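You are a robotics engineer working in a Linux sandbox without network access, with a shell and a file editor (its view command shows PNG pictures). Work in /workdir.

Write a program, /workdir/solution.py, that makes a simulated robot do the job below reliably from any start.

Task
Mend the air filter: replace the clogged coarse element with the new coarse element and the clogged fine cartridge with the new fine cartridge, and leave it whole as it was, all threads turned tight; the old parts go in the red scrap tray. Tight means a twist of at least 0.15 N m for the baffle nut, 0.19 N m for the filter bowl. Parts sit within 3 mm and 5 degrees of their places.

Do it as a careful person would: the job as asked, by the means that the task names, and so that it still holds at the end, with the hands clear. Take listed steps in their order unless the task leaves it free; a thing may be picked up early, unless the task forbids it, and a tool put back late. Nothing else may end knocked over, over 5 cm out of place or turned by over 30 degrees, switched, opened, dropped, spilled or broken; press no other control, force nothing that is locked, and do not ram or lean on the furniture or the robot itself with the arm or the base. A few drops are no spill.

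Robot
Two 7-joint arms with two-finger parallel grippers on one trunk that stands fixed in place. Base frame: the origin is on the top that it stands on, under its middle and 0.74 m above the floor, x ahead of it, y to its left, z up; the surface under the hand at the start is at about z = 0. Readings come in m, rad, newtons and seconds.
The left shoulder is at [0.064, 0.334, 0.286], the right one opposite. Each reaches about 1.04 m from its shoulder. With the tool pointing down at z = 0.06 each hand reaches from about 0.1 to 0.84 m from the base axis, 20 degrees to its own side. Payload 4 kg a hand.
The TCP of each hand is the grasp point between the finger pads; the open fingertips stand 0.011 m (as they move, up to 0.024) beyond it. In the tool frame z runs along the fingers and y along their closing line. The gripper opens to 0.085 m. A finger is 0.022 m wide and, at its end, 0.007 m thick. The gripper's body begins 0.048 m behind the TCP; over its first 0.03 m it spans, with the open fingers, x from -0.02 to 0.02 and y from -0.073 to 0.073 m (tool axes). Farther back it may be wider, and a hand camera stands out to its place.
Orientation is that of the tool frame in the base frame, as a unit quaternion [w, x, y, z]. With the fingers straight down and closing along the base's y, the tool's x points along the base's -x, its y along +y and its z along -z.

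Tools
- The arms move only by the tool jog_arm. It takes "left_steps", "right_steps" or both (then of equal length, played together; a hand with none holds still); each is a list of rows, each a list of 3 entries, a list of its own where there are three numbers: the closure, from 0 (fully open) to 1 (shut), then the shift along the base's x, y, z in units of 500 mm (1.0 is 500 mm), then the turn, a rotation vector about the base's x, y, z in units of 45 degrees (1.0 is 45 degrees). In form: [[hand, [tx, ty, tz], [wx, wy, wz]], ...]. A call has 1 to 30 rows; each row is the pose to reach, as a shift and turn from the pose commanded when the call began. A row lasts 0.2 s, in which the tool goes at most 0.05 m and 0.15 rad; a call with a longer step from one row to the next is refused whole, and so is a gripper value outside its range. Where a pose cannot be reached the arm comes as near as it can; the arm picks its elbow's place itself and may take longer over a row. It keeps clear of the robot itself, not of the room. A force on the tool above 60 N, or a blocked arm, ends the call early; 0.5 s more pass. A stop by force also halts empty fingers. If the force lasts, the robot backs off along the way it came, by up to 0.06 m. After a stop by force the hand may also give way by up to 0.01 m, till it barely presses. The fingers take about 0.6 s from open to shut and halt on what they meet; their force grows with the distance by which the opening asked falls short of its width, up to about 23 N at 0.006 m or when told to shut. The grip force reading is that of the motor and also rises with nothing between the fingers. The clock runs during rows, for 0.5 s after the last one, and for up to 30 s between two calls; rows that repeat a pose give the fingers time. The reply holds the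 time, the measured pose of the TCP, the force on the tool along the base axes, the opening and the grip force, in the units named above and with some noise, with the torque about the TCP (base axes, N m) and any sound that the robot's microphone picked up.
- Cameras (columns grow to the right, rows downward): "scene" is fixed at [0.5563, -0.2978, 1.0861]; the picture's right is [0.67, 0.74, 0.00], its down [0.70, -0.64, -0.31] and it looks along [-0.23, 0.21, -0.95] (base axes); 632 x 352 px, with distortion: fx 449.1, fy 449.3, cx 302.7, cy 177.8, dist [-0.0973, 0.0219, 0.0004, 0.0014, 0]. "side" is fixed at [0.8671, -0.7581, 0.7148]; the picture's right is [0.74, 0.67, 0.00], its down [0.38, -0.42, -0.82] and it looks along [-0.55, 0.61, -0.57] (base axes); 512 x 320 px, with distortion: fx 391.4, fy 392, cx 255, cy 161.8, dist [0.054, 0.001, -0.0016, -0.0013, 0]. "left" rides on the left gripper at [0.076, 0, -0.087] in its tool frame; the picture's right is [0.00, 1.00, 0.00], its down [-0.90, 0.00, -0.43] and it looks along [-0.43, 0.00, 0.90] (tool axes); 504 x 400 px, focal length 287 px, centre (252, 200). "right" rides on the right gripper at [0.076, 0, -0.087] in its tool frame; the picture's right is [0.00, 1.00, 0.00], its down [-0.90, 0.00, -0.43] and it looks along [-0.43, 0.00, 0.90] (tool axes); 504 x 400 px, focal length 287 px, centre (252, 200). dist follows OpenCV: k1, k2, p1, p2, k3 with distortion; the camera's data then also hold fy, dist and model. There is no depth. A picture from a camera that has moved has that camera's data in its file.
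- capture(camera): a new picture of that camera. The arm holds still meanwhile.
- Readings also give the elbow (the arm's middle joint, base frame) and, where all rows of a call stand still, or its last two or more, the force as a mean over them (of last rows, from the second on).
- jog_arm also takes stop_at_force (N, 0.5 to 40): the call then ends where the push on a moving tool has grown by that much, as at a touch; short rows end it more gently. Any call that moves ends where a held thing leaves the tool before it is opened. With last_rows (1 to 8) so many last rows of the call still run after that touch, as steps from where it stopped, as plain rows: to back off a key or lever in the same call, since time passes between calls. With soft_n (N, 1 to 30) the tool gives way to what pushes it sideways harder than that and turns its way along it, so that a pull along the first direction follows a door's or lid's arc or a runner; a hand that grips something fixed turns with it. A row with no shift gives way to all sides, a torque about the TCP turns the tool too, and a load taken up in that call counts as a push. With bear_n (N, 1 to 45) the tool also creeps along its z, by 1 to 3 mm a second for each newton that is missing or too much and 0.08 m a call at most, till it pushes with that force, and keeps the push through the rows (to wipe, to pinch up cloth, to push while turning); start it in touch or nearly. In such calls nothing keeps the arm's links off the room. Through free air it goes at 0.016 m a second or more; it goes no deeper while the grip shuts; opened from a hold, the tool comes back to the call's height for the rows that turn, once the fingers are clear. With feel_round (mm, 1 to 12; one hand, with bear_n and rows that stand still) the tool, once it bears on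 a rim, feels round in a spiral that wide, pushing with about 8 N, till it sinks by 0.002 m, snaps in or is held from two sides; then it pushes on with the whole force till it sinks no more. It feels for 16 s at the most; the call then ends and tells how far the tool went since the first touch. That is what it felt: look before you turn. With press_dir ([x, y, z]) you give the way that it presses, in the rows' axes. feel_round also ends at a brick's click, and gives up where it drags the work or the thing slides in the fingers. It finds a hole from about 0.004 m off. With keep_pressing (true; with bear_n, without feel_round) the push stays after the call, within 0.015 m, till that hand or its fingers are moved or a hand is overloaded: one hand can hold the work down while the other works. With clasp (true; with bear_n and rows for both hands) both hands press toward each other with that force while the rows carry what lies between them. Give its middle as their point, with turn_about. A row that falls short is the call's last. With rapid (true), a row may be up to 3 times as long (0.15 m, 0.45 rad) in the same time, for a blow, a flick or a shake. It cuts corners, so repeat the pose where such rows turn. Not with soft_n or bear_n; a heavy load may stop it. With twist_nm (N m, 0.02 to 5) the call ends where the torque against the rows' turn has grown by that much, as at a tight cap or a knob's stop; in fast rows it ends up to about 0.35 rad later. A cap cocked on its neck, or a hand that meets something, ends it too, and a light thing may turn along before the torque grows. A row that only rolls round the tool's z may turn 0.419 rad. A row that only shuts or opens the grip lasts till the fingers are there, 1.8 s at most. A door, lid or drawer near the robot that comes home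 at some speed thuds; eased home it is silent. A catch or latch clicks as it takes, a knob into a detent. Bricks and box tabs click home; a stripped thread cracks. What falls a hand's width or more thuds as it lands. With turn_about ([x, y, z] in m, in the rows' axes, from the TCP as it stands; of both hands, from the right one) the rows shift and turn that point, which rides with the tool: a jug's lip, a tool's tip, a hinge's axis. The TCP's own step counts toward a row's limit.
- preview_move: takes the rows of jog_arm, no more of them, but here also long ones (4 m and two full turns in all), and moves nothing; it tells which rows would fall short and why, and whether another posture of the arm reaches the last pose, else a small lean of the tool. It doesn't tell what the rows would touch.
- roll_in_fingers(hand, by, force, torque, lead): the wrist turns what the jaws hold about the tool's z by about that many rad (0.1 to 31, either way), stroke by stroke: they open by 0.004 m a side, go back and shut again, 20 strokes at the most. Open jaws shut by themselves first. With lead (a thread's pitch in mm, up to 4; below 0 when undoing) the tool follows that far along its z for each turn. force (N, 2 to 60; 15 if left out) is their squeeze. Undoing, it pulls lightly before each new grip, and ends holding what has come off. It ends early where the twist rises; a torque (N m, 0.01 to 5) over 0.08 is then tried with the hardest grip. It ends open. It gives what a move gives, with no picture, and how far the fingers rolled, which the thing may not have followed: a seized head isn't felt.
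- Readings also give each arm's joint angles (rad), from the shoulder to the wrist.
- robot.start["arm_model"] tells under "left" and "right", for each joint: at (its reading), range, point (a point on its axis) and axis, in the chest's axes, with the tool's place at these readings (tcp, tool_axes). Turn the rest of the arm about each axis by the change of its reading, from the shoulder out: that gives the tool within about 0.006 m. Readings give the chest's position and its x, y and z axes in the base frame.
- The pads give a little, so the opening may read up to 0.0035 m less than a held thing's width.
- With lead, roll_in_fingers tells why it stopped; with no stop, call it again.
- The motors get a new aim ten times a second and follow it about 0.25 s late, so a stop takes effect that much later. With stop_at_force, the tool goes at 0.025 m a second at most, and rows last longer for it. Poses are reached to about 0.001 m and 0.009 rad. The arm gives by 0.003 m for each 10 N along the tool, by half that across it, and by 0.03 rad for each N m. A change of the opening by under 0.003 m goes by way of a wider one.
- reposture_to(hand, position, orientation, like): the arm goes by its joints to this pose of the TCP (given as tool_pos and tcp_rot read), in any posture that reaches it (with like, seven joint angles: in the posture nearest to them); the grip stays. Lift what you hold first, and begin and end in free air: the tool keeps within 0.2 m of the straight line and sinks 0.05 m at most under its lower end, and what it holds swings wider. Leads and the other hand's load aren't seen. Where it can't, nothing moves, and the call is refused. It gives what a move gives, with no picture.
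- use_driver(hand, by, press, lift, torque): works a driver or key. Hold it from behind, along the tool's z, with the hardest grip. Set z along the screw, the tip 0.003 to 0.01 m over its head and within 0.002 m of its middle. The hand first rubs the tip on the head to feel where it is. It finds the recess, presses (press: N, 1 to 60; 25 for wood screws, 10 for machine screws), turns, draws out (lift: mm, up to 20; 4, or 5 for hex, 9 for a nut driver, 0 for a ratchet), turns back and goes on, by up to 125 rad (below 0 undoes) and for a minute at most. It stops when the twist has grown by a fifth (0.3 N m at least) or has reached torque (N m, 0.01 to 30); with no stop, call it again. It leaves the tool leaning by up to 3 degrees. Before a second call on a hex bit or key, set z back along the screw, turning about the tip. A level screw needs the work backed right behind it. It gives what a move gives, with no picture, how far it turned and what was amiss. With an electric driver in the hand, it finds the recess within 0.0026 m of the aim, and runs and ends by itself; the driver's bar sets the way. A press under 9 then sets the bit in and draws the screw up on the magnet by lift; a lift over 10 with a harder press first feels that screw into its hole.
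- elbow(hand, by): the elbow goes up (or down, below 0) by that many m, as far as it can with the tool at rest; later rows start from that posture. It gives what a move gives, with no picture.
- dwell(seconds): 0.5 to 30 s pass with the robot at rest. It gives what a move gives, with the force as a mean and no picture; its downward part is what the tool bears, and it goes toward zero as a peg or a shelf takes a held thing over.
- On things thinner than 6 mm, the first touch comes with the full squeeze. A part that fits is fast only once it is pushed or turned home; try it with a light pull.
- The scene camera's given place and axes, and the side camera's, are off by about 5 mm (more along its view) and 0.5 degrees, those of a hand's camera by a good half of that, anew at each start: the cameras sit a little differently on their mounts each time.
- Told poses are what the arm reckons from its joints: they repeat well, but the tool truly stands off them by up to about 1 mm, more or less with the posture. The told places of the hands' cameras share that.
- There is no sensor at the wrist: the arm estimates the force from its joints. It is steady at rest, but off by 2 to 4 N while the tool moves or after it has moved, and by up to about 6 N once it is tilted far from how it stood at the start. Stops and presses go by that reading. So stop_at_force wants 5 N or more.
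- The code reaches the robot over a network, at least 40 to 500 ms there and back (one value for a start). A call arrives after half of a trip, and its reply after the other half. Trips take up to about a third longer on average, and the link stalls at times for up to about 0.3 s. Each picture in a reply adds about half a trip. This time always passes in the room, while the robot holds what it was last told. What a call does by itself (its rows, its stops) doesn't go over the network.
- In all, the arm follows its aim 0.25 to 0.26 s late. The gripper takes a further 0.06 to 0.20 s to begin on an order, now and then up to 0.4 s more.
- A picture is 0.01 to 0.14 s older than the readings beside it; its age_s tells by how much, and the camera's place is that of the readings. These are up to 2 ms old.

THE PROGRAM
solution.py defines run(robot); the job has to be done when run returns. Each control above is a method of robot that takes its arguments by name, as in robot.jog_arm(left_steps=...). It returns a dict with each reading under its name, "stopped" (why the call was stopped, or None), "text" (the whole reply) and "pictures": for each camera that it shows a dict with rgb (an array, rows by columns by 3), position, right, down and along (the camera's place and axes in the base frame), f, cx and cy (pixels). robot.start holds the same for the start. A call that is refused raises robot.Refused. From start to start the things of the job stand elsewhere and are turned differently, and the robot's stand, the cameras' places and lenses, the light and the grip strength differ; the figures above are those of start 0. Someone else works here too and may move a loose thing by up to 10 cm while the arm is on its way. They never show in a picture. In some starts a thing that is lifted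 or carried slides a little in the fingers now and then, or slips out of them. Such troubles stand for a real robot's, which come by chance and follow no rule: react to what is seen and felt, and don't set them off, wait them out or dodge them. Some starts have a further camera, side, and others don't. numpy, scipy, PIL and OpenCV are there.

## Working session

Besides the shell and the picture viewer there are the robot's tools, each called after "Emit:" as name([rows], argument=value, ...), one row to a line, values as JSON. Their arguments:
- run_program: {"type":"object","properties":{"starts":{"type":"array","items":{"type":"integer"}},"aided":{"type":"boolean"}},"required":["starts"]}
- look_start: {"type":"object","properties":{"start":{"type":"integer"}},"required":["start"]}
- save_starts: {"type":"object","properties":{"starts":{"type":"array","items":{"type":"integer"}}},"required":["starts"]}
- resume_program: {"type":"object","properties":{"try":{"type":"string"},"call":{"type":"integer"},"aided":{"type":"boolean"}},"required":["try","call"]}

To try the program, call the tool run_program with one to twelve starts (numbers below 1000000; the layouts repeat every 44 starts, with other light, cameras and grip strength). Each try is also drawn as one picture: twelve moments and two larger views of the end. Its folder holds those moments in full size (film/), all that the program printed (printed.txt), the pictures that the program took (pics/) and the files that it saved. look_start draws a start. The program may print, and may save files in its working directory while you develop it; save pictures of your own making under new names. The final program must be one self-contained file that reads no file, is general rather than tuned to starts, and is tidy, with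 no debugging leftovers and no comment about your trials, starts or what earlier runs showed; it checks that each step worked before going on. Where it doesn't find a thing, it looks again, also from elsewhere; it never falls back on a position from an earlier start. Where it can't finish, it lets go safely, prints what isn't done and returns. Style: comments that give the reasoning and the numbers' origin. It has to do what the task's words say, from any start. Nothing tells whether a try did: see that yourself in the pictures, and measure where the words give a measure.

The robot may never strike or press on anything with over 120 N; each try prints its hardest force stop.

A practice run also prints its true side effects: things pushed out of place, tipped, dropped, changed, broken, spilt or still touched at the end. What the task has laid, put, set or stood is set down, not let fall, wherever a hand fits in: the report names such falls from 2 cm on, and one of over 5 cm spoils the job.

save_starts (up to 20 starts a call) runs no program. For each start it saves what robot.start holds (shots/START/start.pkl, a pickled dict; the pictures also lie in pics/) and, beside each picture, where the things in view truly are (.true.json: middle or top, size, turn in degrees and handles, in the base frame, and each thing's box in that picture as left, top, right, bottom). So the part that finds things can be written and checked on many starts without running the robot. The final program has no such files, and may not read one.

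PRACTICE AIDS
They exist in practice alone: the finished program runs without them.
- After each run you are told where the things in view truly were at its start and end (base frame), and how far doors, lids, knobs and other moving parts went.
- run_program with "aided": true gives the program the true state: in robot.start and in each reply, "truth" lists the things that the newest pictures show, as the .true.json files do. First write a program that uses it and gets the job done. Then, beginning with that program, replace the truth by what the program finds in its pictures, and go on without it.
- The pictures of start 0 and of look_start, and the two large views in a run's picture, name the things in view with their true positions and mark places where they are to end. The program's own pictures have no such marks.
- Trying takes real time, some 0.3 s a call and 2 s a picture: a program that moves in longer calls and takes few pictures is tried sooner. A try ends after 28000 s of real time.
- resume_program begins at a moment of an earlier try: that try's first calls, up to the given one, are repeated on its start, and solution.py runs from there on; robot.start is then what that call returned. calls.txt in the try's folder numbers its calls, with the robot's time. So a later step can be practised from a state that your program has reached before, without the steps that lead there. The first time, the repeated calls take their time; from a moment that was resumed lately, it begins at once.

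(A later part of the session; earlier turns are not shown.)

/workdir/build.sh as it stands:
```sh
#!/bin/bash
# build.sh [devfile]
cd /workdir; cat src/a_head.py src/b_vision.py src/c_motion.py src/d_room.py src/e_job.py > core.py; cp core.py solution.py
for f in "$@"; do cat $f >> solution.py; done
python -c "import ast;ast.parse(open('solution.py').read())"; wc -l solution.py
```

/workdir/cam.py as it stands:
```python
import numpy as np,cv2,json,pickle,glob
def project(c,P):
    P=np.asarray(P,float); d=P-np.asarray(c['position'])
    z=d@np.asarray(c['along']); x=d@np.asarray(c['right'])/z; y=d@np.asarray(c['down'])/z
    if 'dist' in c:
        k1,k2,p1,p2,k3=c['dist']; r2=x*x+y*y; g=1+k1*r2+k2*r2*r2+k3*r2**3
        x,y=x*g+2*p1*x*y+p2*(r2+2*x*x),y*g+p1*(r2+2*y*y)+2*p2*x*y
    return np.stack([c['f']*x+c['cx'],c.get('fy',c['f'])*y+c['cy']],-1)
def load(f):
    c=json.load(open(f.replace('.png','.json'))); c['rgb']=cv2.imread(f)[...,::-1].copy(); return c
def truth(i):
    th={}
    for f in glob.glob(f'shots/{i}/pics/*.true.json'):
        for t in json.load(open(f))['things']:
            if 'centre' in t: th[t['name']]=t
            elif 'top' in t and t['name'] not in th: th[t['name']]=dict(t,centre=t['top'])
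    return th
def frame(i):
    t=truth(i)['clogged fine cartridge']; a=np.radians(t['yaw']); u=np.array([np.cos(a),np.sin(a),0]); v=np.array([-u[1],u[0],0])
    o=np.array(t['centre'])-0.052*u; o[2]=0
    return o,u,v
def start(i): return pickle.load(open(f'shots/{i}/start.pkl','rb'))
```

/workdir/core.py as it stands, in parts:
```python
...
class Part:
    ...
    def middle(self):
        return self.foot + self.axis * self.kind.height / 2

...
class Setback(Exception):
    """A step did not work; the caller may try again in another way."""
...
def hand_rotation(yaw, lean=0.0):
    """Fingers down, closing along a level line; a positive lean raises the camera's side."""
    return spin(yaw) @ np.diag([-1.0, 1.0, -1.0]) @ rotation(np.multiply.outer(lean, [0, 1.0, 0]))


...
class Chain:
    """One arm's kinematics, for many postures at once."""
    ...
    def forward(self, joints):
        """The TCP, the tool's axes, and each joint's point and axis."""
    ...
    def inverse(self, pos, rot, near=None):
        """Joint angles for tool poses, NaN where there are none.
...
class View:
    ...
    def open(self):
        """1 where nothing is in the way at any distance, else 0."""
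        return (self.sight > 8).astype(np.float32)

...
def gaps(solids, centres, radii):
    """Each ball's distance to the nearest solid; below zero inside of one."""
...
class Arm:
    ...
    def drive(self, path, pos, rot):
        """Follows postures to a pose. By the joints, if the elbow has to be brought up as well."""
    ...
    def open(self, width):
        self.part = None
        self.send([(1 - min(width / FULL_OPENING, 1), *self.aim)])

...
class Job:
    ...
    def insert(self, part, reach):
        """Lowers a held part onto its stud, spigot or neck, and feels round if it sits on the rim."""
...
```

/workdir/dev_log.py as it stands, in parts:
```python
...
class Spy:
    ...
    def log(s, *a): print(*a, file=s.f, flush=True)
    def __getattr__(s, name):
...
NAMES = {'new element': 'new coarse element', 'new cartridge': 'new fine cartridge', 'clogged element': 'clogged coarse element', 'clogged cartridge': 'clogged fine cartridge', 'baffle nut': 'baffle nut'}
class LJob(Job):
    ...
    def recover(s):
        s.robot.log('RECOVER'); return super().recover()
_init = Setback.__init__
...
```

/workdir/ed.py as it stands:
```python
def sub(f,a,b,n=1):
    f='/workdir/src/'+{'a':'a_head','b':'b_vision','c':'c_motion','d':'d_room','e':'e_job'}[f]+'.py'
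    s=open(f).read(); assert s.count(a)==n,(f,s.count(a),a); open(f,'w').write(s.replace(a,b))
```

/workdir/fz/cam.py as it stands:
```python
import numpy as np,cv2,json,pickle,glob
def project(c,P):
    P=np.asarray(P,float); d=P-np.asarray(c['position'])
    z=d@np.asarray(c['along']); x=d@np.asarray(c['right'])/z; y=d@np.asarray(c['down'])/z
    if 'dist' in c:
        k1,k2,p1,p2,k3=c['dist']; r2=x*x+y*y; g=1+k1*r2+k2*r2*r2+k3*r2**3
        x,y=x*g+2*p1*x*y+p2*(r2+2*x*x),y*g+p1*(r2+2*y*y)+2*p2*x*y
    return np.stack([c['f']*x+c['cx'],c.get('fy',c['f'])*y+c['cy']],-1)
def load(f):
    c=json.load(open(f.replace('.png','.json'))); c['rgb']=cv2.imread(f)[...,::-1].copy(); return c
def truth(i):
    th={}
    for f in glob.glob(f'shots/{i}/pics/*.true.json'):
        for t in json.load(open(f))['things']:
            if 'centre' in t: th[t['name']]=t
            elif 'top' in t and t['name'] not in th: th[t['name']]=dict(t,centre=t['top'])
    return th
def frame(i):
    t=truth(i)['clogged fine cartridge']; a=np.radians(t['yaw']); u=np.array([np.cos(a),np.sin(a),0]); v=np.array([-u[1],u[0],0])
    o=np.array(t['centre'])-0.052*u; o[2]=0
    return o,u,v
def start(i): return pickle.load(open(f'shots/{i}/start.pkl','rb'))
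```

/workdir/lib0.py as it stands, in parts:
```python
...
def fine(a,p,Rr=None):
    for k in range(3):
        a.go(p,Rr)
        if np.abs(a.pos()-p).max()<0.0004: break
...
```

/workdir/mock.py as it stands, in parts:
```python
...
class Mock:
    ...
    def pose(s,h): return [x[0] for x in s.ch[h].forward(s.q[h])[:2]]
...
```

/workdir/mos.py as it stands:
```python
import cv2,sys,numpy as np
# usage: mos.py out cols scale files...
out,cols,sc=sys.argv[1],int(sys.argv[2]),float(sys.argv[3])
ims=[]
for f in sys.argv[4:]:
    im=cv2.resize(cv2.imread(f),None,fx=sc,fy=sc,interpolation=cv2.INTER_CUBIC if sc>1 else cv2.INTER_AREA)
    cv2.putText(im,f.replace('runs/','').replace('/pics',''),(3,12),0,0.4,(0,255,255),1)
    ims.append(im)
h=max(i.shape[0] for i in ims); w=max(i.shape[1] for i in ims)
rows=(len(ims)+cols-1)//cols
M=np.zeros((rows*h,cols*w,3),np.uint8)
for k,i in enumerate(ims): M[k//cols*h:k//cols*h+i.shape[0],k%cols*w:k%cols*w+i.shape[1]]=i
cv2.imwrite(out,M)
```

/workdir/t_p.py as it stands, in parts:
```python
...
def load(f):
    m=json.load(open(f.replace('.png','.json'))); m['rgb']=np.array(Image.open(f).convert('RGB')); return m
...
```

```bash
cd /workdir && cat dev_flip.py; grep -B1 -h "slipped out" runs/02[3-9]_*/log.txt runs/030_*/log.txt | grep -v "^--" | cut -c1-130 | paste - - | sed -e 's/F(.*SETBACK//' -e 's/tl0.*SETBACK//' | head -70; cat t_pl.py | head -30
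```

```text
# ---- DEV flip
class FJob(LJob):
    def toss(s, arm):
        part = arm.part; rng = s.rng
        reach = s.planner.aside(arm, part, arm.hold, arm); s.travel(reach)
        pos = at_height(reach.pos, 0.13); arm.glide(pos)
        d = spin(rng.uniform(0, TURN))[:, 0] * 0.012; rot = arm.aim[1]
        for _ in range(6):
            tilted = rot @ rotation([0, rng.choice([-1, 1]) * rng.uniform(0.3, 0.8), 0])
            q = arm.chain.inverse(pos, tilted, arm.joints)
            if np.isfinite(q).all() and arm.chain.usable(q).all() and arm.clearance(q, arm.on_hand(), s.planner.solids(arm) + s.planner.other(arm).solids())[0][0] > 0.02:
                arm.glide(pos, tilted); break
        back, rot = rot, arm.aim[1]
        arm.part = None
        arm.send([(1.0 if k < 1 else 0.3, pos + k * d * 0.5, rot) for k in range(4)]); s.robot.dwell(seconds=3); arm.glide(at_height(pos, 0.2), back)
        part.place = 'lost'; part.foot = at_height(pos, 0); part.fallen = True
    def tilt(s, part):
        t = s.robot.truth.get(NAMES.get(part.name)) or {}
        s.robot.log('TRUE', part.name, t); print('TRUE', part.name, t.get('centre'), t.get('tilt')); return t.get('tilt', 0)
    def flip(s, part):
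        for _ in range(7):
            s.toss(s.take_off(part) if part.place == 'filter' else s.fetch(part, s.planner.for_fitting, part.station.arm))
            s.seek(part)
            if s.tilt(part) > 150: return
    def run(s):
        s.rng = np.random.default_rng(int(abs(s.arms[0].pos[0]) * 1e6)); r = s.room
        s.attempt(s.prepare); s.attempt(s.remove, r.coarse_bowl)
        s.attempt(s.flip, r.nut)
        print('fit', s.attempt(s.fit, r.nut)); s.look(r.coarse.arm.side); s.tilt(r.nut)
def run(robot):
    spy = Spy(robot)
    def init(self, *a): _init(self, *a); spy.log('SETBACK', *a)
    Setback.__init__ = init
    FJob(spy).run(); print('t', round(spy.t), 'calls', spy.n)
 23   76.2 drive<go<travel<set_down l:repo p(0.3399 0.2200 0.1187) y2.75 tl0.004 o0.0000  the coarse filter's bowl slipped out of the fingers
 67  243.0 probe<take_off<remove l p(0.1500 -0.2332 0.1544) y-2.16 tl0.002 o0.0000  the baffle nut slipped out of the fingers
220  657.0 drive<go<travel<set_down l p(0.2625 -0.3871 0.1127) y1.84 tl0.309 o0.0000  the new cartridge slipped out of the fingers
244  713.5 drive<go<travel<insert l p(0.3199 0.0914 0.1046) y2.93 tl0.006 o0.0000  the new cartridge slipped out of the fingers
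124  394.3 drive<go<travel<insert l:repo p(0.1544 -0.0715 0.1938) y1.48 tl0.002 o0.0000  the baffle nut slipped out of the fingers
230  712.9 drive<go<travel<set_down l p(0.2423 0.1547 0.1000) y2.07 tl0.594 o0.0000  the new cartridge slipped out of the fingers
115  331.6 drive<go<travel<insert r p(0.4506 -0.1980 0.1676) y-2.10 tl0.024 o0.0000  the baffle nut slipped out of the fingers
 83  273.2 drive<go<travel<insert r p(0.2002 0.1318 0.1650) y-2.36 tl0.004 o0.0000  the new element slipped out of the fingers
278  795.6 drive<go<travel<insert l p(0.0815 -0.1697 0.2768) y2.69 tl0.006 o0.0000  the fine filter's bowl slipped out of the fingers
219  640.2 glide<grasp<fetch<fit r p(0.1753 0.0204 0.1044) y2.95 tl0.003 o0.0000  the new cartridge slipped out of the fingers
 93  297.9 drive<go<travel<insert r p(0.4644 -0.1794 0.1762) y-2.00 tl0.034 o0.0000  the baffle nut slipped out of the fingers
 48  199.0 drive<go<travel<set_down r:repo p(0.5000 -0.2801 0.1813) y-1.96 tl0.003 o0.0000  the baffle nut slipped out of the fingers
114  334.3 drive<go<travel<insert l:repo p(0.1916 -0.1059 0.1817) y2.70 tl0.008 o0.0000  the new element slipped out of the fingers
import glob,re,json,sys,numpy as np,cam,pic
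from core import *
def views():
    for d in sorted(glob.glob('runs/0*_start*')):
        try: c,f=pic.pics(d)
        except Exception: continue
        i=int(d.split('start')[1]); 
        for x in f[:4]:
            if 'left' in x or 'right' in x:
                p=cam.load(x); o,u,v=cam.frame(i%44)
                if abs(p['position'][2]-0.284)<0.01 and np.linalg.norm(np.array(p['position'][:2])-(o-0.052*u)[:2])<0.1: yield d,x,p,np.r_[o[:2],np.arctan2(u[1],u[0])]
                break
if __name__=='__main__':
    seen=set(); rng=np.random.default_rng(0); E=[]
    for d,x,p,t in views():
        key=(d.split('_')[1],tuple(np.round(p['position'],2)))
        if key in seen: continue
        seen.add(key); v=View(p); es=[]
        for k in range(8):
            f=fit_plate(v,t+rng.normal(size=3)*[0.006,0.006,0.02])
            es.append(np.full(2,99.) if f is None else 1000*((placed(f,[-0.052,0,0])-placed(t,[-0.052,0,0]))[0,0]@spin(t[2]))[:2])
        es=np.array(es); E.append(es)
        if np.abs(es).max()>6: print(x,es.round(0).astype(int).tolist())
    E=np.array(E); print(len(E),'med',np.median(np.abs(E),axis=(0,1)),'p90',np.percentile(np.abs(E),90,axis=(0,1)),'>8',(np.abs(E).max(-1)>8).mean())
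```

```bash
cd /workdir && cat > /tmp/e.py <<'E'
import pickle,sys; sys.path.insert(0,'/workdir')
from core import *
s=pickle.load(open('shots/29/start.pkl','rb'))
c=Chain(s,'left')
for p,yaw,q3 in (((0.4654,0.2214,0.4397),2.88,0.38),((0.2831,0.3241,0.4432),3.12,0.32),((0.26,0.33,0.44),3.14,0.0),((0.4802,0.3305,0.3395),-3.14,0.41)):
    q=c.inverse(np.array(p),hand_rotation(yaw)); q[0,2]=q3; q=c.inverse(np.array(p),hand_rotation(yaw),q)
    print(q.round(2), c.forward(q)[2][0,[1,3,5]].round(3).tolist())
E
python /tmp/e.py; python mos.py v/m.png 2 1.0 runs/030_start29/film/00*.png runs/030_start29/film/05*.png runs/030_start29/pics/000_side.png 2>&1 | tail -1; ls runs/030_start29/pics | head
```

```text
[[ 0.51  0.27  0.38  1.13 -0.1   1.76  0.1 ]] [[0.063, 0.335, 0.286], [0.162, 0.279, 0.691], [0.466, 0.222, 0.749]]
[[ 0.48 -0.23  0.32  1.61  0.07  1.75 -0.13]] [[0.062, 0.335, 0.286], [-0.021, 0.379, 0.696], [0.283, 0.324, 0.753]]
[[-0.01 -0.26  0.    1.65 -0.    1.75  0.01]] [[0.06, 0.335, 0.286], [-0.049, 0.334, 0.692], [0.26, 0.33, 0.749]]
[[ 0.3   0.27  0.41  1.46 -0.11  1.44  0.11]] [[0.062, 0.335, 0.286], [0.17, 0.302, 0.691], [0.48, 0.331, 0.649]]
000_left.json
000_left.png
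000_right.json
000_right.png
000_scene.json
000_scene.png
000_side.json
000_side.png
008_scene.json
008_scene.png
```

```bash
cd /workdir && grep -l -i "refused" runs/*/log.txt | tail -5; grep -h -i "refused" runs/02*/log.txt runs/03*/log.txt | cut -c1-250 | tail; cat shots/29/pics/000_scene.true.json | head -c 1200; echo; cat ed.py; cat mock.py | head -80
```

```text
runs/026_start8/log.txt
177 REFUSED jog_arm row 6 steps farther than a row can; nothing moved
SETBACK jog_arm was refused: row 6 steps farther than a row can; nothing moved
{"time_s": 0.0, "things": [{"name": "new coarse element", "centre": [0.148, 0.101, 0.017], "size": [0.026, 0.026, 0.034], "yaw": 34.0, "tilt": 0, "foot_top_z": [0.0, 0.034], "box": [229, 172, 240, 187]}, {"name": "new fine cartridge", "centre": [0.048, -0.216, 0.028], "size": [0.028, 0.028, 0.055], "yaw": -42.0, "tilt": 0, "foot_top_z": [0.0, 0.055], "box": [225, 300, 241, 316]}, {"name": "baffle nut", "centre": [0.318, -0.1, 0.102], "size": [0.031, 0.031, 0.013], "yaw": 0.0, "tilt": 0, "foot_top_z": [0.096, 0.109], "box": [318, 207, 332, 221]}, {"name": "filter bowl", "centre": [0.318, -0.1, 0.109], "size": [0.052, 0.051, 0.094], "yaw": 0.0, "tilt": 0, "foot_top_z": [0.062, 0.156], "box": [313, 199, 337, 230]}, {"name": "filter bowl", "centre": [0.422, -0.1, 0.109], "size": [0.052, 0.051, 0.094], "yaw": 0.0, "tilt": 0, "foot_top_z": [0.062, 0.156], "box": [353, 185, 378, 215]}, {"name": "clogged coarse element", "centre": [0.318, -0.1, 0.079], "size": [0.026, 0.026, 0.034], "yaw": 0.0, "tilt": 0, "foot_top_z": [0.062, 0.096], "box": [319, 219, 329, 225]}, {"name": "clogged fine cartridge", "centre": [0.422, -0.1, 0.09], "size": [0.028, 0.028, 0.055], "yaw": 0.0, "tilt": 0, "foot_t
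def sub(f,a,b,n=1):
    f='/workdir/src/'+{'a':'a_head','b':'b_vision','c':'c_motion','d':'d_room','e':'e_job'}[f]+'.py'
    s=open(f).read(); assert s.count(a)==n,(f,s.count(a),a); open(f,'w').write(s.replace(a,b))
import sys,time,traceback,os
os.environ['OMP_NUM_THREADS']='1';os.environ['OPENBLAS_NUM_THREADS']='1'
import numpy as np, cam, core
from core import *
class Refused(Exception): pass
class Mock:
    Refused=Refused
    def __init__(s,i):
        s.start=cam.start(i); s.i=i; s.T=cam.truth(i); s.o,s.u,s.v=cam.frame(i)
        s.ch={h:Chain(s.start,h) for h in('left','right')}
        s.q={h:np.array(s.start[h+'_joint angles']) for h in s.ch}
        s.aim={h:[x[0] for x in s.ch[h].forward(s.q[h])[:2]] for h in s.ch}
        s.op={h:0.085 for h in s.ch}; s.held={h:None for h in s.ch}; s.t=0; s.n=0; s.log=[]; s.maxq3=0; s.repost=0; s.falls=[]; s.grips=0
        C,F=s.o-0.052*s.u,s.o+0.052*s.u
        def P(kind,xy,st,on): return dict(kind=kind,foot=at_height(xy,kind.seat if on else 0),st=st,on=on,rise=0.,axis=UP.copy())
        s.P={"coarse filter's bowl":P(BOWL,C,C,1),"fine filter's bowl":P(BOWL,F,F,1),'baffle nut':P(NUT,C,C,1),'clogged element':P(ELEMENT,C,C,1),'clogged cartridge':P(CARTRIDGE,F,F,1),
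             'new element':P(ELEMENT,s.T['new coarse element']['centre'],C,0),'new cartridge':P(CARTRIDGE,s.T['new fine cartridge']['centre'],F,0)}
        s.tray=np.r_[s.T['red scrap tray']['centre'][:2],np.arctan2(s.u[1],s.u[0])] if 'red scrap tray' in s.T else np.r_[(s.o+0.26*s.u)[:2],np.arctan2(s.u[1],s.u[0])]
    def reply(s,stopped=None):
        r=dict(stopped=stopped,text='',t=s.t); s.n+=1
        for h in s.ch:
            p,R=(x[0] for x in s.ch[h].forward(s.q[h])[:2])
            r[h+'_tool_pos']=p.tolist(); r[h+'_tcp_rot']=np.roll(Rotation.from_matrix(R).as_quat(),1).tolist(); r[h+'_joint angles']=s.q[h].tolist(); r[h+'_opening']=s.op[h]; r[h+'_contact_force']=[0,0,0]
        return r
    def ik(s,h,pos,rot):
        q=s.q[h].copy(); ch=s.ch[h]
        for _ in range(30):
            t,R,pts,ax=(x[0] for x in ch.forward(q))
            e=np.r_[pos-t,rotation_vector(rot@R.T)]
            if np.abs(e).max()<2e-5: break
            J=np.hstack([np.cross(ax,t-pts),ax]).T
            d=J.T@np.linalg.solve(J@J.T+1e-5*np.eye(6),e); q+=d/max(1,np.abs(d).max()/0.1)
            q=np.clip(q,ch.low,ch.high)
        s.q[h]=q; s.maxq3=max(s.maxq3,abs(q[2]))
    def pose(s,h): return [x[0] for x in s.ch[h].forward(s.q[h])[:2]]
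    def grip(s,h,c):
        want=0.085*(1-c); p,R=s.pose(h)
        if s.held[h]:
            if want>s.op[h]:
                P=s.held[h][0]; s.held[h]=None; k=P['kind']; a=P['axis']; mid=P['foot']+a*k.height/2
                if mid[2]<0.06:
                    st=abs(a[2])>0.7; a=np.sign(1 if k.reversible else a[2])*UP if st else unit(at_height(a,0)); z=s.floor(mid)+(k.height/2 if st else k.radius)
                    s.falls.append(mid[2]-z); P['axis']=a; P['foot']=at_height(mid,z)-a*k.height/2
            else: return
        for n,P in s.P.items():
            k=P['kind']; tip=p+0.017*R[:,2]; d=tip-P['foot']; al=d@P['axis']; w=k.height if abs(P['axis']@R[:,1])>0.7 else k.width
            if np.linalg.norm(d-al*P['axis'])<0.014 and 0<al<k.height+0.004 and want<w<s.op[h]+0.001:
                s.held[h]=(P,(P['foot']-p)@R,P['axis']@R); s.op[h]=w; s.grips+=1; return
        s.op[h]=want
    def floor(s,f): return 0.004 if (np.abs(((f-at_height(s.tray,0))@spin(s.tray[2]))[:2])<TRAY[:2]).all() else 0
    def support(s,P):
        f=P['foot']; k=P['kind']; a=P['axis']
        if np.linalg.norm((f-P['st'])[:2])<0.01: return k.seat+k.travel+max(0,-a[2])*k.height
        return s.floor(f)+max(0,-a[2])*k.height+k.radius*np.sqrt(max(0,1-a[2]**2))
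    def jog_arm(s,left_steps=None,right_steps=None,stop_at_force=None,twist_nm=None,bear_n=None,feel_round=None):
        h='left' if left_steps else 'right'; rows=left_steps or right_steps
        if not 1<=len(rows)<=30: raise Refused('rows %d'%len(rows))
        p0,R0=s.aim[h]; lp,lR=p0,R0; tg=[]
        for c,t,w in rows:
            p,R=p0+0.5*np.array(t),rotation(np.array(w)*np.pi/4)@R0; rv=rotation_vector(R@lR.T)
            roll=np.linalg.norm(np.cross(rv,R[:,2]))<0.01
            if np.linalg.norm(p-lp)>0.05 or np.linalg.norm(rv)>(0.419 if roll else 0.15) or not 0<=c<=1: raise Refused('step too long %.3f %.3f'%(np.linalg.norm(p-lp),np.linalg.norm(rv)))
            tg.append((c,p,R)); lp,lR=p,R
        s.t+=0.8
        for c,p,R in tg:
            cp,cR=s.pose(h); s.t+=max(0.2,np.linalg.norm(p-cp)/0.025 if stop_at_force else 0); stop=None; o=s.op[h]
            H=s.held[h]
            if H:
                P=H[0]; k=P['kind']; turn=rotation_vector(R@cR.T)[2]; foot=p+R@H[1]
                if k.pitch and np.linalg.norm((foot-P['st'])[:2])<0.01 and not P['on'] and P['foot'][2]<k.seat+k.travel+0.0005 and turn<-0.01: P['on']=1; P['rise']=k.travel
                if k.pitch and P['on']:
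                    P['rise']+=turn*k.pitch/TURN
                    if P['rise']<0:
                        P['rise']=0
                        if twist_nm: stop='the torque grew by the amount asked'
                    if P['rise']>k.travel: P['on']=0
                    p=at_height(p,k.seat+P['rise']-(R@H[1])[2])
                else:
                    P['foot']=foot; P['axis']=R@H[2]; z=s.support(P)
                    if foot[2]<z:
```

```bash
cd /workdir && python - <<'E'
from ed import sub
sub('c','''    def drive(self, path, pos, rot):
        """Follows postures to a pose. By the joints, if the elbow has to be brought up as well."""
        joints = self.joints
        if abs(joints[2]) > 0.4 or abs(joints[4]) > 1.9:
            for posture in path:
''','''    def drive(self, path, pos, rot, solids):
        """Follows postures to a pose.

        Led by its hand, the arm lets the elbow stray by up to 0.1 m. So it goes by the joints if
        the elbow has strayed already, or is to pass that close to something.
        """
        joints = self.joints
        dense = np.vstack([np.linspace(one, other, 500)
                           for one, other in zip([joints] + path, path)])
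        tcp, tool, points, _ = self.chain.forward(dense)
        if abs(joints[2]) > 0.4 or abs(joints[4]) > 1.9 or gaps(solids, points[:, 3], 0.06).min() < 0.1:
            for posture in path:
''')
sub('c','''        dense = np.vstack([np.linspace(one, other, 500)
                           for one, other in zip([joints] + path, path)])
        tcp, tool = self.chain.forward(dense)[:2]
        tcp +=''','''        tcp +=''')
sub('e','arm.drive(path, pos, rot)','arm.drive(path, pos, rot, solids)')
E
cat > dev_drop.py <<'E'


# ---- DEV forced drops
import pickle as _pk, copy as _cp
HAZARD = 0.022      # per laden row
class DSpy(Spy):
    job = None; drops = 0; last = []
    def keep(s, r):
        super().keep(r)
        if r.get('pictures'): s.last = r.get('truth') or []
    def jog_arm(s, **k):
        h = 'left' if 'left_steps' in k else 'right'; arm = s.job.arms[h == 'right']; rows = k[h + '_steps']
        fr = _sys._getframe(1); names = []
        while fr: names.append(fr.f_code.co_name); fr = fr.f_back
        free = 'drive' in names or ('probe' in names and 'take_off' in names) or ('glide' in names and 'grasp' in names)
        if arm.part and free and s.drops < 6 and 'withdraw' not in names:
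            near = min(np.linalg.norm((arm.pos - st.centre)[:2]) for st in (s.job.room.coarse, s.job.room.fine)) < 0.03
            for i in range(len(rows)):
                if s.rng.random() < HAZARD * (0.6 if arm.part.name == s.prev else 1):
                    s.drops += 1; s.prev = arm.part.name
                    loose = max(0, 1 - (arm.opening + 0.02) / 0.085)
                    tail = [rows[min(j, len(rows) - 1)] for j in range(i, i + 3)]
                    k[h + '_steps'] = rows[:i] + [[loose, *r[1:]] for r in tail] + [[1.0, *tail[-1][1:]]]
                    k.pop('stop_at_force', None)
                    r = Spy.__getattr__(s, 'jog_arm')(**k)
                    s.log('DROP', arm.part.name, np.round(r[h + '_tool_pos'], 3))
                    r['stopped'] = 'the held thing left the tool'
                    return r
        return Spy.__getattr__(s, 'jog_arm')(**k)
class DJob(LJob):
    saved = 0
    def view(s, camera, picture):
        v = super().view(camera, picture); v.picture, v.truth, v.camera, v.call = picture, s.robot.last, camera, s.robot.n
        return v
    def spot_part(s, part, views, near=0.0):
        views = list(views); v = views[0]
        if part.fallen and len(views) == 1:
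            s.saved += 1
            room = _cp.copy(s.room); 
            def plain(p): return dict(name=p.name, place=p.place, foot=p.foot, axis=p.axis, fallen=p.fallen, sure=p.sure, misses=list(p.misses))
            _pk.dump(dict(picture={k: x for k, x in v.picture.items()}, position=v.position, sight=v.sight.astype(np.float16), truth=v.truth, camera=v.camera, call=v.call, near=near, part=part.name,
                          parts=[plain(p) for p in room.parts], room={k: getattr(room, k) for k in ('plate', 'tray', 'leaflet', 'bin', 'bin_score', 'extent', 'bare')},
                          centres=[room.coarse.centre, room.fine.centre]), open('spot_%03d.pkl' % s.saved, 'wb'))
        ok = Job.spot_part(s, part, views, near); name = NAMES.get(part.name, 'filter bowl')
        ts = [t for t in v.truth if t['name'] == name and 'centre' in t]
        if name == 'filter bowl':
            o = s.room.fine_bowl if part is s.room.coarse_bowl else s.room.coarse_bowl
            ts = [t for t in ts if o.foot is None or np.linalg.norm(o.middle - t['centre']) > 0.03]
        t = ts[0] if ts else None
        s.robot.log('   SPOT', part.name, v.camera, ok and part.middle.round(3), ok and part.axis.round(2), 'true', t and (t['centre'], t.get('tilt')), 'err', ok and t and (1000 * (part.middle - t['centre'])).round(0))
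        return ok
    def attempt(s, step, *a):
        s.robot.log('STEP', step.__name__, [p.name for p in a]); bad = 0
        for count in range(14):
            try:
                if count: s.recover()
                step(*a); return True
            except Slipped as e: print('S', end=' '); bad = 0
            except Setback as e:
                print('[%d]' % s.robot.n, str(e)[:60], end='; '); bad += 1
                if bad >= 4: break
        return False
def run(robot):
    spy = DSpy(robot); spy.prev = None
    spy.rng = np.random.default_rng(int(abs(robot.start['pictures']['scene']['rgb'].astype(float).sum())))
    def init(self, *a): _init(self, *a); spy.log('SETBACK', *a)
    Setback.__init__ = init
    spy.job = DJob(spy); spy.job.run(); print('t', round(spy.t), 'calls', spy.n, 'drops', spy.drops)
E
./build.sh dev_log.py dev_drop.py; python mock.py '[29,32,19]' 2>&1 | tail -8
```

```text
2244 solution.py
Both inserts are replaced, all threads are tight, the old parts are in the tray.
== 29 t 831 calls 264 cpu 10 q3 1.07 rep 18 ['right', 'right'] [-1. -6. -2.] (True, 'bench', 'bench', True, 0.62, [[-0.6, -0.32], [0.6, 0.54]]) 
Both inserts are replaced, all threads are tight, the old parts are in the tray.
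== 32 t 743 calls 233 cpu 8 q3 0.82 rep 14 ['left', 'left'] [-0.  6. -0.] (True, 'bench', 'bench', True, 0.71, [[-0.56, -0.32], [0.6, 0.54]]) 
Both inserts are replaced, all threads are tight, the old parts are in the tray.
== 19 t 838 calls 266 cpu 11 q3 0.82 rep 19 ['left', 'left'] [ 4. -1. -1.] (True, 'bench', 'bench', True, 0.78, [[-0.6, -0.32], [0.59, 0.53]]) 
```

```bash
cd /workdir && python - <<'E'
import cam,numpy as np,collections
g=collections.defaultdict(list)
for i in range(44):
    o,u,v=cam.frame(i); g[(round(o[0],2),round(o[1],2),round(np.degrees(np.arctan2(u[1],u[0]))))].append(i)
for k,v in g.items(): print(k,v)
E
```

```text
(np.float64(0.37), np.float64(-0.1), 0) [0, 5, 7, 9, 11, 12, 14, 17, 20, 21, 22, 23, 25, 26, 29, 31, 33, 34, 35, 36, 38]
(np.float64(0.2), np.float64(-0.07), -90) [1, 3, 30, 43]
(np.float64(0.2), np.float64(0.03), -90) [2, 10, 13, 24, 27, 28, 37, 39, 40, 42]
(np.float64(0.2), np.float64(0.08), -90) [4, 15]
(np.float64(0.15), np.float64(0.08), -90) [6, 8]
(np.float64(0.15), np.float64(-0.18), 90) [16]
(np.float64(0.2), np.float64(-0.17), -90) [18, 19, 32, 41]
```

Emit:
run_program(starts=[2200,2201,2202,2203,2204,2205,2206,2232], aided=true)

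```text
start 2200: the program ran to its end; ended at 1052 s after 427 calls; force stops 0; side effects: fl fine on the floor; picture: runs/031_start2200/film.png
truly, at the start (base frame, m): new coarse element middle [0.127, 0.036, 0.017], turned 44.0 degrees; new fine cartridge middle [0.232, -0.195, 0.028], turned -66.0 degrees; baffle nut middle [0.318, -0.1, 0.102], turned 0.0 degrees; filter bowl middle [0.318, -0.1, 0.109], turned 0.0 degrees; filter bowl middle [0.422, -0.1, 0.109], turned 0.0 degrees; clogged coarse element middle [0.318, -0.1, 0.079], turned 0.0 degrees; clogged fine cartridge middle [0.422, -0.1, 0.09], turned 0.0 degrees; red scrap tray top [0.63, -0.095, 0.004], turned 0.0 degrees; filter leaflet middle [0.404, 0.147, 0.133], turned -6.0 degrees
truly, at the end (base frame, m): new coarse element middle [0.319, -0.1, 0.079], turned 61.0 degrees; baffle nut middle [0.318, -0.1, 0.102], turned 23.0 degrees; filter bowl middle [0.361, -0.259, 0.047], turned -48.0 degrees; filter bowl middle [0.5, -0.26, 0.047], turned 23.0 degrees; clogged coarse element middle [0.613, -0.089, 0.021], turned -11.0 degrees; clogged fine cartridge middle [0.673, -0.096, 0.032], turned -90.0 degrees; red scrap tray top [0.631, -0.095, 0.004], turned 0.0 degrees; filter leaflet middle [0.404, 0.147, 0.133], turned -6.0 degrees
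S S [253] the new cartridge is nowhere to be seen; [311] the new cartridge is nowhere to be seen; [369] the new cartridge is nowhere to be seen; [427] the new cartridge is nowhere to be seen; Not done: fit the new cartridge; tighten the fine filter's bowl; tighten the coarse filter's bowl.
t 1052 calls 427 drops 2

start 2201: the program ran to its end; ended at 1094 s after 444 calls; force stops 0; side effects: none; picture: runs/031_start2201/film.png
truly, at the start (base frame, m): new coarse element middle [0.09, 0.148, 0.017], turned -34.0 degrees; new fine cartridge middle [0.107, 0.258, 0.028], turned 112.0 degrees; baffle nut middle [0.2, -0.018, 0.102], turned -90.0 degrees; filter bowl middle [0.2, -0.018, 0.109], turned -90.0 degrees; filter bowl middle [0.2, -0.122, 0.109], turned -90.0 degrees; clogged coarse element middle [0.2, -0.018, 0.079], turned -90.0 degrees; clogged fine cartridge middle [0.2, -0.122, 0.09], turned -90.0 degrees; red scrap tray top [0.205, -0.33, 0.004], turned -90.0 degrees; filter leaflet middle [0.488, -0.097, 0.133], turned -87.0 degrees; parts bin middle [0.6, 0.39, 0.063], turned -87.0 degrees; red scrap tray middle [0.205, -0.33, 0.018], turned -90.0 degrees
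truly, at the end (base frame, m): new coarse element middle [0.2, -0.018, 0.079], turned 10.0 degrees; new fine cartridge middle [0.201, -0.122, 0.09], turned 88.0 degrees; baffle nut middle [0.2, -0.018, 0.102], turned 35.0 degrees; filter bowl middle [0.466, -0.612, 0.025], turned -62.0 degrees; filter bowl middle [0.2, -0.122, 0.109], turned 62.0 degrees; clogged coarse element middle [0.205, -0.308, 0.021], turned -102.0 degrees; clogged fine cartridge middle [0.207, -0.362, 0.032], turned -146.0 degrees; red scrap tray top [0.205, -0.33, 0.004], turned -90.0 degrees
S S S [412] no hand can get at the coarse filter's bowl; [426] no hand can get at the coarse filter's bowl; [436] no hand can get at the coarse filter's bowl; [442] no hand can get at the coarse filter's bowl; Not done: tighten the coarse filter's bowl.
t 1094 calls 444 drops 2

start 2202: the program ran to its end; ended at 1128 s after 358 calls; force stops 0; side effects: none; picture: runs/031_start2202/film.png
truly, at the start (base frame, m): new coarse element middle [0.3, 0.085, 0.017], turned -27.0 degrees; new fine cartridge middle [0.148, 0.262, 0.028], turned -126.0 degrees; baffle nut middle [0.2, 0.082, 0.102], turned -90.0 degrees; filter bowl middle [0.2, 0.082, 0.109], turned -90.0 degrees; filter bowl middle [0.2, -0.022, 0.109], turned -90.0 degrees; clogged coarse element middle [0.2, 0.082, 0.079], turned -90.0 degrees; clogged fine cartridge middle [0.2, -0.022, 0.09], turned -90.0 degrees; red scrap tray top [0.205, -0.23, 0.004], turned -90.0 degrees; filter leaflet middle [0.512, -0.007, 0.133], turned -83.0 degrees; parts bin middle [0.6, 0.49, 0.063], turned -87.0 degrees
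truly, at the end (base frame, m): new coarse element middle [0.2, 0.083, 0.079], turned -173.0 degrees; new fine cartridge middle [0.199, -0.022, 0.09], turned -90.0 degrees; baffle nut middle [0.2, 0.082, 0.102], turned -139.0 degrees; filter bowl middle [0.2, 0.082, 0.109], turned -85.0 degrees; filter bowl middle [0.2, -0.022, 0.109], turned 1.0 degrees; clogged coarse element middle [0.196, -0.198, 0.021], turned -137.0 degrees; clogged fine cartridge middle [0.229, -0.209, 0.032], turned 157.0 degrees; red scrap tray top [0.205, -0.23, 0.004], turned -90.0 degrees; filter leaflet middle [0.512, -0.007, 0.133], turned -83.0 degrees; red scrap tray middle [0.205, -0.23, 0.018], turned -90.0 degrees
S S [123] reposture_to was refused: it found no way there; nothing mov; S S Both inserts are replaced, all threads are tight, the old parts are in the tray.
t 1128 calls 358 drops 4

start 2203: the program ran to its end; ended at 1001 s after 393 calls; force stops 0; side effects: none; picture: runs/031_start2203/film.png
truly, at the start (base frame, m): new coarse element middle [0.284, 0.215, 0.017], turned 7.0 degrees; new fine cartridge middle [0.196, 0.144, 0.028], turned -71.0 degrees; baffle nut middle [0.2, -0.018, 0.102], turned -90.0 degrees; filter bowl middle [0.2, -0.018, 0.109], turned -90.0 degrees; filter bowl middle [0.2, -0.122, 0.109], turned -90.0 degrees; clogged coarse element middle [0.2, -0.018, 0.079], turned -90.0 degrees; clogged fine cartridge middle [0.2, -0.122, 0.09], turned -90.0 degrees; red scrap tray top [0.205, -0.33, 0.004], turned -90.0 degrees; filter leaflet middle [0.489, -0.104, 0.133], turned -103.0 degrees; red scrap tray middle [0.205, -0.33, 0.018], turned -90.0 degrees
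truly, at the end (base frame, m): new coarse element middle [0.201, -0.018, 0.079], turned -84.0 degrees; new fine cartridge middle [0.196, 0.144, 0.028], turned -71.0 degrees; baffle nut middle [0.2, -0.018, 0.102], turned 171.0 degrees; filter bowl middle [0.34, 0.12, 0.047], turned -11.0 degrees; filter bowl middle [0.041, -0.161, 0.047], turned -168.0 degrees; clogged coarse element middle [0.211, -0.317, 0.017], turned 45.0 degrees; clogged fine cartridge middle [0.362, 0.268, 0.014], turned -90.0 degrees; red scrap tray top [0.205, -0.331, 0.004], turned -90.0 degrees; parts bin middle [0.6, 0.39, 0.063], turned -87.0 degrees; filter leaflet middle [0.489, -0.104, 0.133], turned -103.0 degrees
S S [79] stopped in row 1 (left hand): the held thing left the tool; ; S [235] the left arm has no free way to [ 0.18 -0.38  0.09]; [257] the left arm has no free way to [ 0.18 -0.38  0.09]; [271] the left arm has no free way to [ 0.18 -0.38  0.09]; S [287] the left arm has no free way to [ 0.18 -0.38  0.09]; [301] the left arm has no free way to [ 0.18 -0.38  0.09]; [315] the left arm has no free way to [ 0.18 -0.38  0.09]; S [343] the left arm has no free way to [ 0.18 -0.38  0.09]; [357] the left arm has no free way to [ 0.18 -0.38  0.09]; [371] the left arm has no free way to [ 0.18 -0.38  0.09]; [385] the left arm has no free way to [ 0.18 -0.38  0.09]; Not done: put the clogged cartridge in the tray; fit the new cartridge; tighten the fine filter's bowl; tighten the coarse filter's bowl.
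t 1001 calls 393 drops 5

start 2204: the program ran to its end; ended at 949 s after 335 calls; force stops 0; side effects: none; picture: runs/031_start2204/film.png
truly, at the start (base frame, m): new coarse element middle [0.103, 0.139, 0.017], turned 14.0 degrees; new fine cartridge middle [0.203, 0.284, 0.028], turned -131.0 degrees; baffle nut middle [0.2, 0.132, 0.102], turned -90.0 degrees; filter bowl middle [0.2, 0.132, 0.109], turned -90.0 degrees; filter bowl middle [0.2, 0.028, 0.109], turned -90.0 degrees; clogged coarse element middle [0.2, 0.132, 0.079], turned -90.0 degrees; clogged fine cartridge middle [0.2, 0.028, 0.09], turned -90.0 degrees; red scrap tray top [0.205, -0.18, 0.004], turned -90.0 degrees; filter leaflet middle [0.5, 0.216, 0.133], turned -94.0 degrees; parts bin middle [0.6, 0.54, 0.063], turned -87.0 degrees; red scrap tray middle [0.205, -0.18, 0.018], turned -90.0 degrees
truly, at the end (base frame, m): new coarse element middle [0.201, 0.132, 0.079], turned 1.0 degrees; new fine cartridge middle [0.2, 0.028, 0.09], turned -121.0 degrees; baffle nut middle [0.2, 0.132, 0.102], turned 155.0 degrees; filter bowl middle [0.2, 0.132, 0.109], turned 174.0 degrees; filter bowl middle [0.2, 0.028, 0.109], turned 82.0 degrees; clogged coarse element middle [0.213, -0.112, 0.021], turned -102.0 degrees; clogged fine cartridge middle [0.235, -0.16, 0.032], turned 180.0 degrees; red scrap tray top [0.205, -0.18, 0.004], turned -90.0 degrees; filter leaflet middle [0.5, 0.216, 0.133], turned -94.0 degrees; red scrap tray middle [0.205, -0.18, 0.018], turned -90.0 degrees
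S S S S Both inserts are replaced, all threads are tight, the old parts are in the tray.
t 949 calls 335 drops 3

start 2205: the program ran to its end; ended at 804 s after 283 calls; force stops 0; side effects: none; picture: runs/031_start2205/film.png
truly, at the start (base frame, m): new coarse element middle [0.1, -0.225, 0.017], turned -110.0 degrees; new fine cartridge middle [0.318, 0.043, 0.028], turned 80.0 degrees; baffle nut middle [0.318, -0.1, 0.102], turned 0.0 degrees; filter bowl middle [0.318, -0.1, 0.109], turned 0.0 degrees; filter bowl middle [0.422, -0.1, 0.109], turned 0.0 degrees; clogged coarse element middle [0.318, -0.1, 0.079], turned 0.0 degrees; clogged fine cartridge middle [0.422, -0.1, 0.09], turned 0.0 degrees; red scrap tray top [0.63, -0.095, 0.004], turned 0.0 degrees; filter leaflet middle [0.37, 0.248, 0.133], turned 13.0 degrees
truly, at the end (base frame, m): new coarse element middle [0.318, -0.1, 0.079], turned -176.0 degrees; new fine cartridge middle [0.422, -0.1, 0.09], turned 79.0 degrees; baffle nut middle [0.318, -0.1, 0.102], turned 23.0 degrees; filter bowl middle [0.318, -0.1, 0.109], turned 24.0 degrees; filter bowl middle [0.422, -0.1, 0.109], turned 167.0 degrees; clogged coarse element middle [0.61, -0.099, 0.021], turned -12.0 degrees; clogged fine cartridge middle [0.671, -0.095, 0.032], turned -68.0 degrees; red scrap tray top [0.63, -0.095, 0.004], turned 0.0 degrees; filter leaflet middle [0.37, 0.248, 0.133], turned 13.0 degrees; red scrap tray middle [0.63, -0.095, 0.018], turned 0.0 degrees
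Both inserts are replaced, all threads are tight, the old parts are in the tray.
t 804 calls 283 drops 0

start 2206: the program ran to its end; ended at 802 s after 304 calls; force stops 0; side effects: none; picture: runs/031_start2206/film.png
truly, at the start (base frame, m): new coarse element middle [0.196, 0.358, 0.017], turned 126.0 degrees; new fine cartridge middle [0.166, 0.246, 0.028], turned 106.0 degrees; baffle nut middle [0.15, 0.132, 0.102], turned -90.0 degrees; filter bowl middle [0.15, 0.132, 0.109], turned -90.0 degrees; filter bowl middle [0.15, 0.028, 0.109], turned -90.0 degrees; clogged coarse element middle [0.15, 0.132, 0.079], turned -90.0 degrees; clogged fine cartridge middle [0.15, 0.028, 0.09], turned -90.0 degrees; red scrap tray top [0.155, -0.18, 0.004], turned -90.0 degrees; filter leaflet middle [0.456, 0.124, 0.133], turned -82.0 degrees; parts bin middle [0.55, 0.54, 0.063], turned -87.0 degrees; red scrap tray middle [0.155, -0.18, 0.018], turned -90.0 degrees
truly, at the end (base frame, m): new coarse element middle [0.15, 0.133, 0.079], turned -158.0 degrees; new fine cartridge middle [0.15, 0.028, 0.09], turned 94.0 degrees; baffle nut middle [0.15, 0.132, 0.102], turned -9.0 degrees; filter bowl middle [0.15, 0.028, 0.109], turned -23.0 degrees; filter bowl middle [0.335, 0.159, 0.025], turned -174.0 degrees; clogged coarse element middle [0.158, -0.161, 0.021], turned -102.0 degrees; clogged fine cartridge middle [0.157, -0.132, 0.032], turned -101.0 degrees; red scrap tray top [0.155, -0.18, 0.004], turned -90.0 degrees; filter leaflet middle [0.456, 0.124, 0.133], turned -82.0 degrees
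S S S S [286] no hand can get at the coarse filter's bowl; [291] no hand can get at the coarse filter's bowl; [296] no hand can get at the coarse filter's bowl; [302] no hand can get at the coarse filter's bowl; Not done: tighten the coarse filter's bowl.
t 802 calls 304 drops 4

start 2232: the program ran to its end; ended at 830 s after 292 calls; force stops 0; side effects: none; picture: runs/031_start2232/film.png
truly, at the start (base frame, m): new coarse element middle [0.16, 0.034, 0.017], turned 122.0 degrees; new fine cartridge middle [0.304, -0.192, 0.028], turned 167.0 degrees; baffle nut middle [0.2, -0.118, 0.102], turned -90.0 degrees; filter bowl middle [0.2, -0.118, 0.109], turned -90.0 degrees; filter bowl middle [0.2, -0.222, 0.109], turned -90.0 degrees; clogged coarse element middle [0.2, -0.118, 0.079], turned -90.0 degrees; clogged fine cartridge middle [0.2, -0.222, 0.09], turned -90.0 degrees; red scrap tray top [0.205, -0.43, 0.004], turned -90.0 degrees; filter leaflet middle [0.516, -0.168, 0.133], turned -111.0 degrees
truly, at the end (base frame, m): new coarse element middle [0.2, -0.118, 0.079], turned 32.0 degrees; new fine cartridge middle [0.2, -0.223, 0.09], turned 99.0 degrees; baffle nut middle [0.2, -0.118, 0.102], turned -170.0 degrees; filter bowl middle [0.2, -0.118, 0.109], turned -46.0 degrees; filter bowl middle [0.2, -0.222, 0.109], turned 34.0 degrees; clogged coarse element middle [0.203, -0.408, 0.021], turned -153.0 degrees; clogged fine cartridge middle [0.203, -0.472, 0.018], turned 179.0 degrees; red scrap tray top [0.205, -0.43, 0.004], turned -90.0 degrees; filter leaflet middle [0.516, -0.168, 0.133], turned -111.0 degrees; red scrap tray middle [0.205, -0.43, 0.018], turned -90.0 degrees
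[68] something is under the clogged element; S Both inserts are replaced, all threads are tight, the old parts are in the tray.
t 830 calls 292 drops 1
```

```bash
cd /workdir; cat > dr.sh <<'E'
#!/bin/bash
# each drop with the first true place seen after it
for d in "$@"; do echo "== $d"; awk '/^DROP|slipped out/{ if ($1=="DROP") {print prev; print $0}; w=1 } /SPOT/{ if (w && $0 !~ /true None/) {print; w=0} } {prev=substr($0,1,100)}' $d/log.txt | cut -c1-190; done
E
chmod +x dr.sh; ./dr.sh runs/031_*
```

```text
== runs/031_start2200
175  563.3 jog_arm<drive<go<travel r p(0.4482 -0.1429 0.1481) y-2.15 tl0.311 o0.0000 F(-1 -3 -2) T-0
DROP new cartridge [ 0.448 -0.143  0.148]
   SPOT new cartridge right False False true ([0.396, -0.182, 0.014], 89) err False
191  598.3 jog_arm<drive<go<travel r p(0.5272 -0.1964 0.1363) y3.07 tl0.724 o0.0000 F(1 1 0) T0.21 q
DROP new cartridge [ 0.527 -0.196  0.136]
   SPOT new cartridge right False False true ([0.409, -0.027, -0.726], 90) err False
== runs/031_start2201
 80  272.5 jog_arm<glide<grasp<fetch r p(0.0875 0.1522 0.1003) y-1.05 tl0.004 o0.0000 F(0 0 -1) T-0.
DROP new element [0.088 0.152 0.1  ]
   SPOT new element right [0.116 0.166 0.013] [-0.89 -0.46  0.  ] true ([0.117, 0.163, 0.013], 90) err [-1.  3.  0.]
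243  687.2 jog_arm<drive<go<travel l p(0.2205 -0.0926 0.1486) y2.26 tl0.008 o0.0000 F(-1 0 2) T-0.02
DROP new cartridge [ 0.22  -0.093  0.149]
   SPOT new cartridge left [0.34  0.022 0.014] [-1.   0.1  0. ] true ([0.34, 0.02, 0.014], 90) err [-0.  2.  0.]
   SPOT coarse filter's bowl left False False true ([0.466, -0.612, 0.025], 92) err False
== runs/031_start2202
 78  291.7 jog_arm<glide<grasp<fetch r p(0.2975 0.0870 0.0997) y-2.55 tl0.004 o0.0000 F(-0 0 -1) T0.
DROP new element [0.298 0.087 0.1  ]
   SPOT new element right [0.288 0.122 0.013] [-0.22  0.98  0.  ] true ([0.291, 0.122, 0.013], 90) err [-3. -0.  0.]
 96  341.0 jog_arm<drive<go<travel l p(0.3472 -0.0757 0.0822) y1.86 tl0.462 o0.0000 F(-1 0 -0) T-0.0
DROP new element [ 0.347 -0.076  0.082]
   SPOT new element left [ 0.401 -0.059  0.013] [-0.55  0.83  0.  ] true ([0.403, -0.058, 0.013], 90) err [-2. -1.  0.]
246  808.7 jog_arm<glide<grasp<fetch r p(0.1494 0.2618 0.1033) y-3.14 tl0.303 o0.0000 F(1 0 -1) T0.2
DROP new cartridge [0.149 0.262 0.103]
   SPOT new cartridge right [0.146 0.259 0.028] [0. 0. 1.] true ([0.148, 0.258, 0.028], 0) err [-2.  1. -1.]
316 1002.5 jog_arm<glide<grasp<fetch r p(0.0404 0.1587 0.1144) y0.39 tl0.002 o0.0081 F(-1 0 -0) T-0.
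DROP coarse filter's bowl [0.04  0.159 0.114]
   SPOT coarse filter's bowl right [0.042 0.159 0.047] [0. 0. 1.] true ([0.041, 0.159, 0.047], 0) err [ 1. -0.  0.]
== runs/031_start2203
 49  204.4 jog_arm<drive<go<travel l p(0.1337 -0.1042 0.1834) y-2.80 tl0.046 o0.0000 F(0 -2 -0) T-0.
DROP baffle nut [ 0.134 -0.104  0.183]
   SPOT baffle nut left [-0.106 -0.139  0.006] [0. 0. 1.] true ([-0.093, -0.134, 0.016], 90) err [-13.  -5. -10.]
 65  240.9 jog_arm<drive<go<travel l p(0.2152 -0.2534 0.1602) y1.60 tl0.004 o0.0000 F(2 0 1) T-0.08 
DROP clogged element [ 0.215 -0.253  0.16 ]
   SPOT clogged element left False False true ([0.219, -0.224, 0.013], 90) err False
220  657.8 jog_arm<drive<go<travel l p(0.2152 -0.1285 0.1695) y1.98 tl0.053 o0.0000 F(-0 -2 -1) T0.0
DROP clogged cartridge [ 0.215 -0.128  0.17 ]
   SPOT clogged cartridge left [ 0.337 -0.114  0.014] [-0.22 -0.98  0.  ] true ([0.341, -0.114, 0.014], 90) err [-4.  0.  0.]
273  763.8 jog_arm<drive<go<travel l p(0.3607 0.2600 0.1058) y-2.26 tl0.003 o0.0000 F(-0 -2 -0) T0.0
DROP clogged cartridge [0.361 0.26  0.106]
   SPOT clogged cartridge left [0.36  0.258 0.014] [0.46 0.89 0.  ] true ([0.361, 0.259, 0.014], 90) err [-1. -1.  0.]
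329  878.8 jog_arm<glide<grasp<fetch l p(0.3562 0.2593 0.0914) y1.94 tl0.003 o0.0000 F(-2 -1 1) T-0.
DROP clogged cartridge [0.356 0.259 0.091]
   SPOT clogged cartridge left [0.377 0.276 0.014] [-0.34  0.94  0.  ] true ([0.38, 0.276, 0.014], 90) err [-3.  0.  0.]
== runs/031_start2204
 27   90.2 jog_arm<drive<go<travel r p(0.3802 -0.1195 0.1194) y-1.57 tl0.004 o0.0000 F(-0 -3 1) T0.0
DROP coarse filter's bowl [ 0.38  -0.12   0.119]
   SPOT coarse filter's bowl right [ 0.361 -0.124  0.047] [0. 0. 1.] true ([0.364, -0.124, 0.047], 0) err [-3.  0.  0.]
 69  247.7 jog_arm<drive<go<travel r p(0.2024 -0.1331 0.0992) y-1.57 tl0.006 o0.0000 F(0 0 0) T-0.04
DROP clogged element [ 0.202 -0.133  0.099]
   SPOT clogged element right [ 0.203 -0.129  0.021] [0. 0. 1.] true ([0.205, -0.129, 0.021], 0) err [-2.  0.  0.]
   SPOT baffle nut right False False true ([0.424, -0.19, 0.007], 0) err False
143  408.4 jog_arm<drive<go<travel r p(0.3795 -0.0421 0.1476) y-2.28 tl0.007 o0.0000 F(0 -1 -1) T0.0
DROP baffle nut [ 0.38  -0.042  0.148]
   SPOT baffle nut right [ 0.439 -0.18   0.006] [0. 0. 1.] true ([0.442, -0.186, 0.007], 0) err [-3.  6. -1.]
== runs/031_start2205
== runs/031_start2206
 23   79.6 jog_arm<probe<take_off<remove r p(0.1496 0.1326 0.1973) y-0.59 tl0.002 o0.0000 F(0 1 -0) 
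DROP coarse filter's bowl [0.15  0.133 0.197]
 75  255.3 jog_arm<drive<go<travel r p(0.1511 -0.1495 0.1006) y-1.57 tl0.161 o0.0000 F(1 1 1) T0.02 
DROP clogged element [ 0.151 -0.15   0.101]
   SPOT clogged element right [ 0.155 -0.246  0.021] [0. 0. 1.] true ([0.156, -0.249, 0.021], 0) err [-1.  3.  0.]
115  346.4 jog_arm<glide<drive<go r p(0.1494 0.1329 0.1657) y-2.55 tl0.006 o0.0000 F(0 -1 -2) T-0.06
DROP new element [0.149 0.133 0.166]
   SPOT baffle nut right [0.019 0.142 0.006] [0. 0. 1.] true ([0.02, 0.14, 0.007], 0) err [-1.  2. -1.]
196  601.5 jog_arm<drive<go<travel r p(0.1768 0.0350 0.1937) y-0.10 tl0.006 o0.0000 F(-1 0 -2) T-0.0
DROP fine filter's bowl [0.177 0.035 0.194]
   SPOT fine filter's bowl right False False true ([0.335, 0.159, 0.025], 92) err False
== runs/031_start2232
184  552.9 jog_arm<drive<go<travel l p(0.2011 0.0586 0.1847) y2.75 tl0.004 o0.0000 F(1 0 -1) T-0.07 
DROP clogged cartridge [0.201 0.059 0.185]
   SPOT clogged cartridge left [0.321 0.186 0.014] [-0.59 -0.81  0.  ] true ([0.32, 0.19, 0.014], 90) err [ 1. -4.  0.]
```

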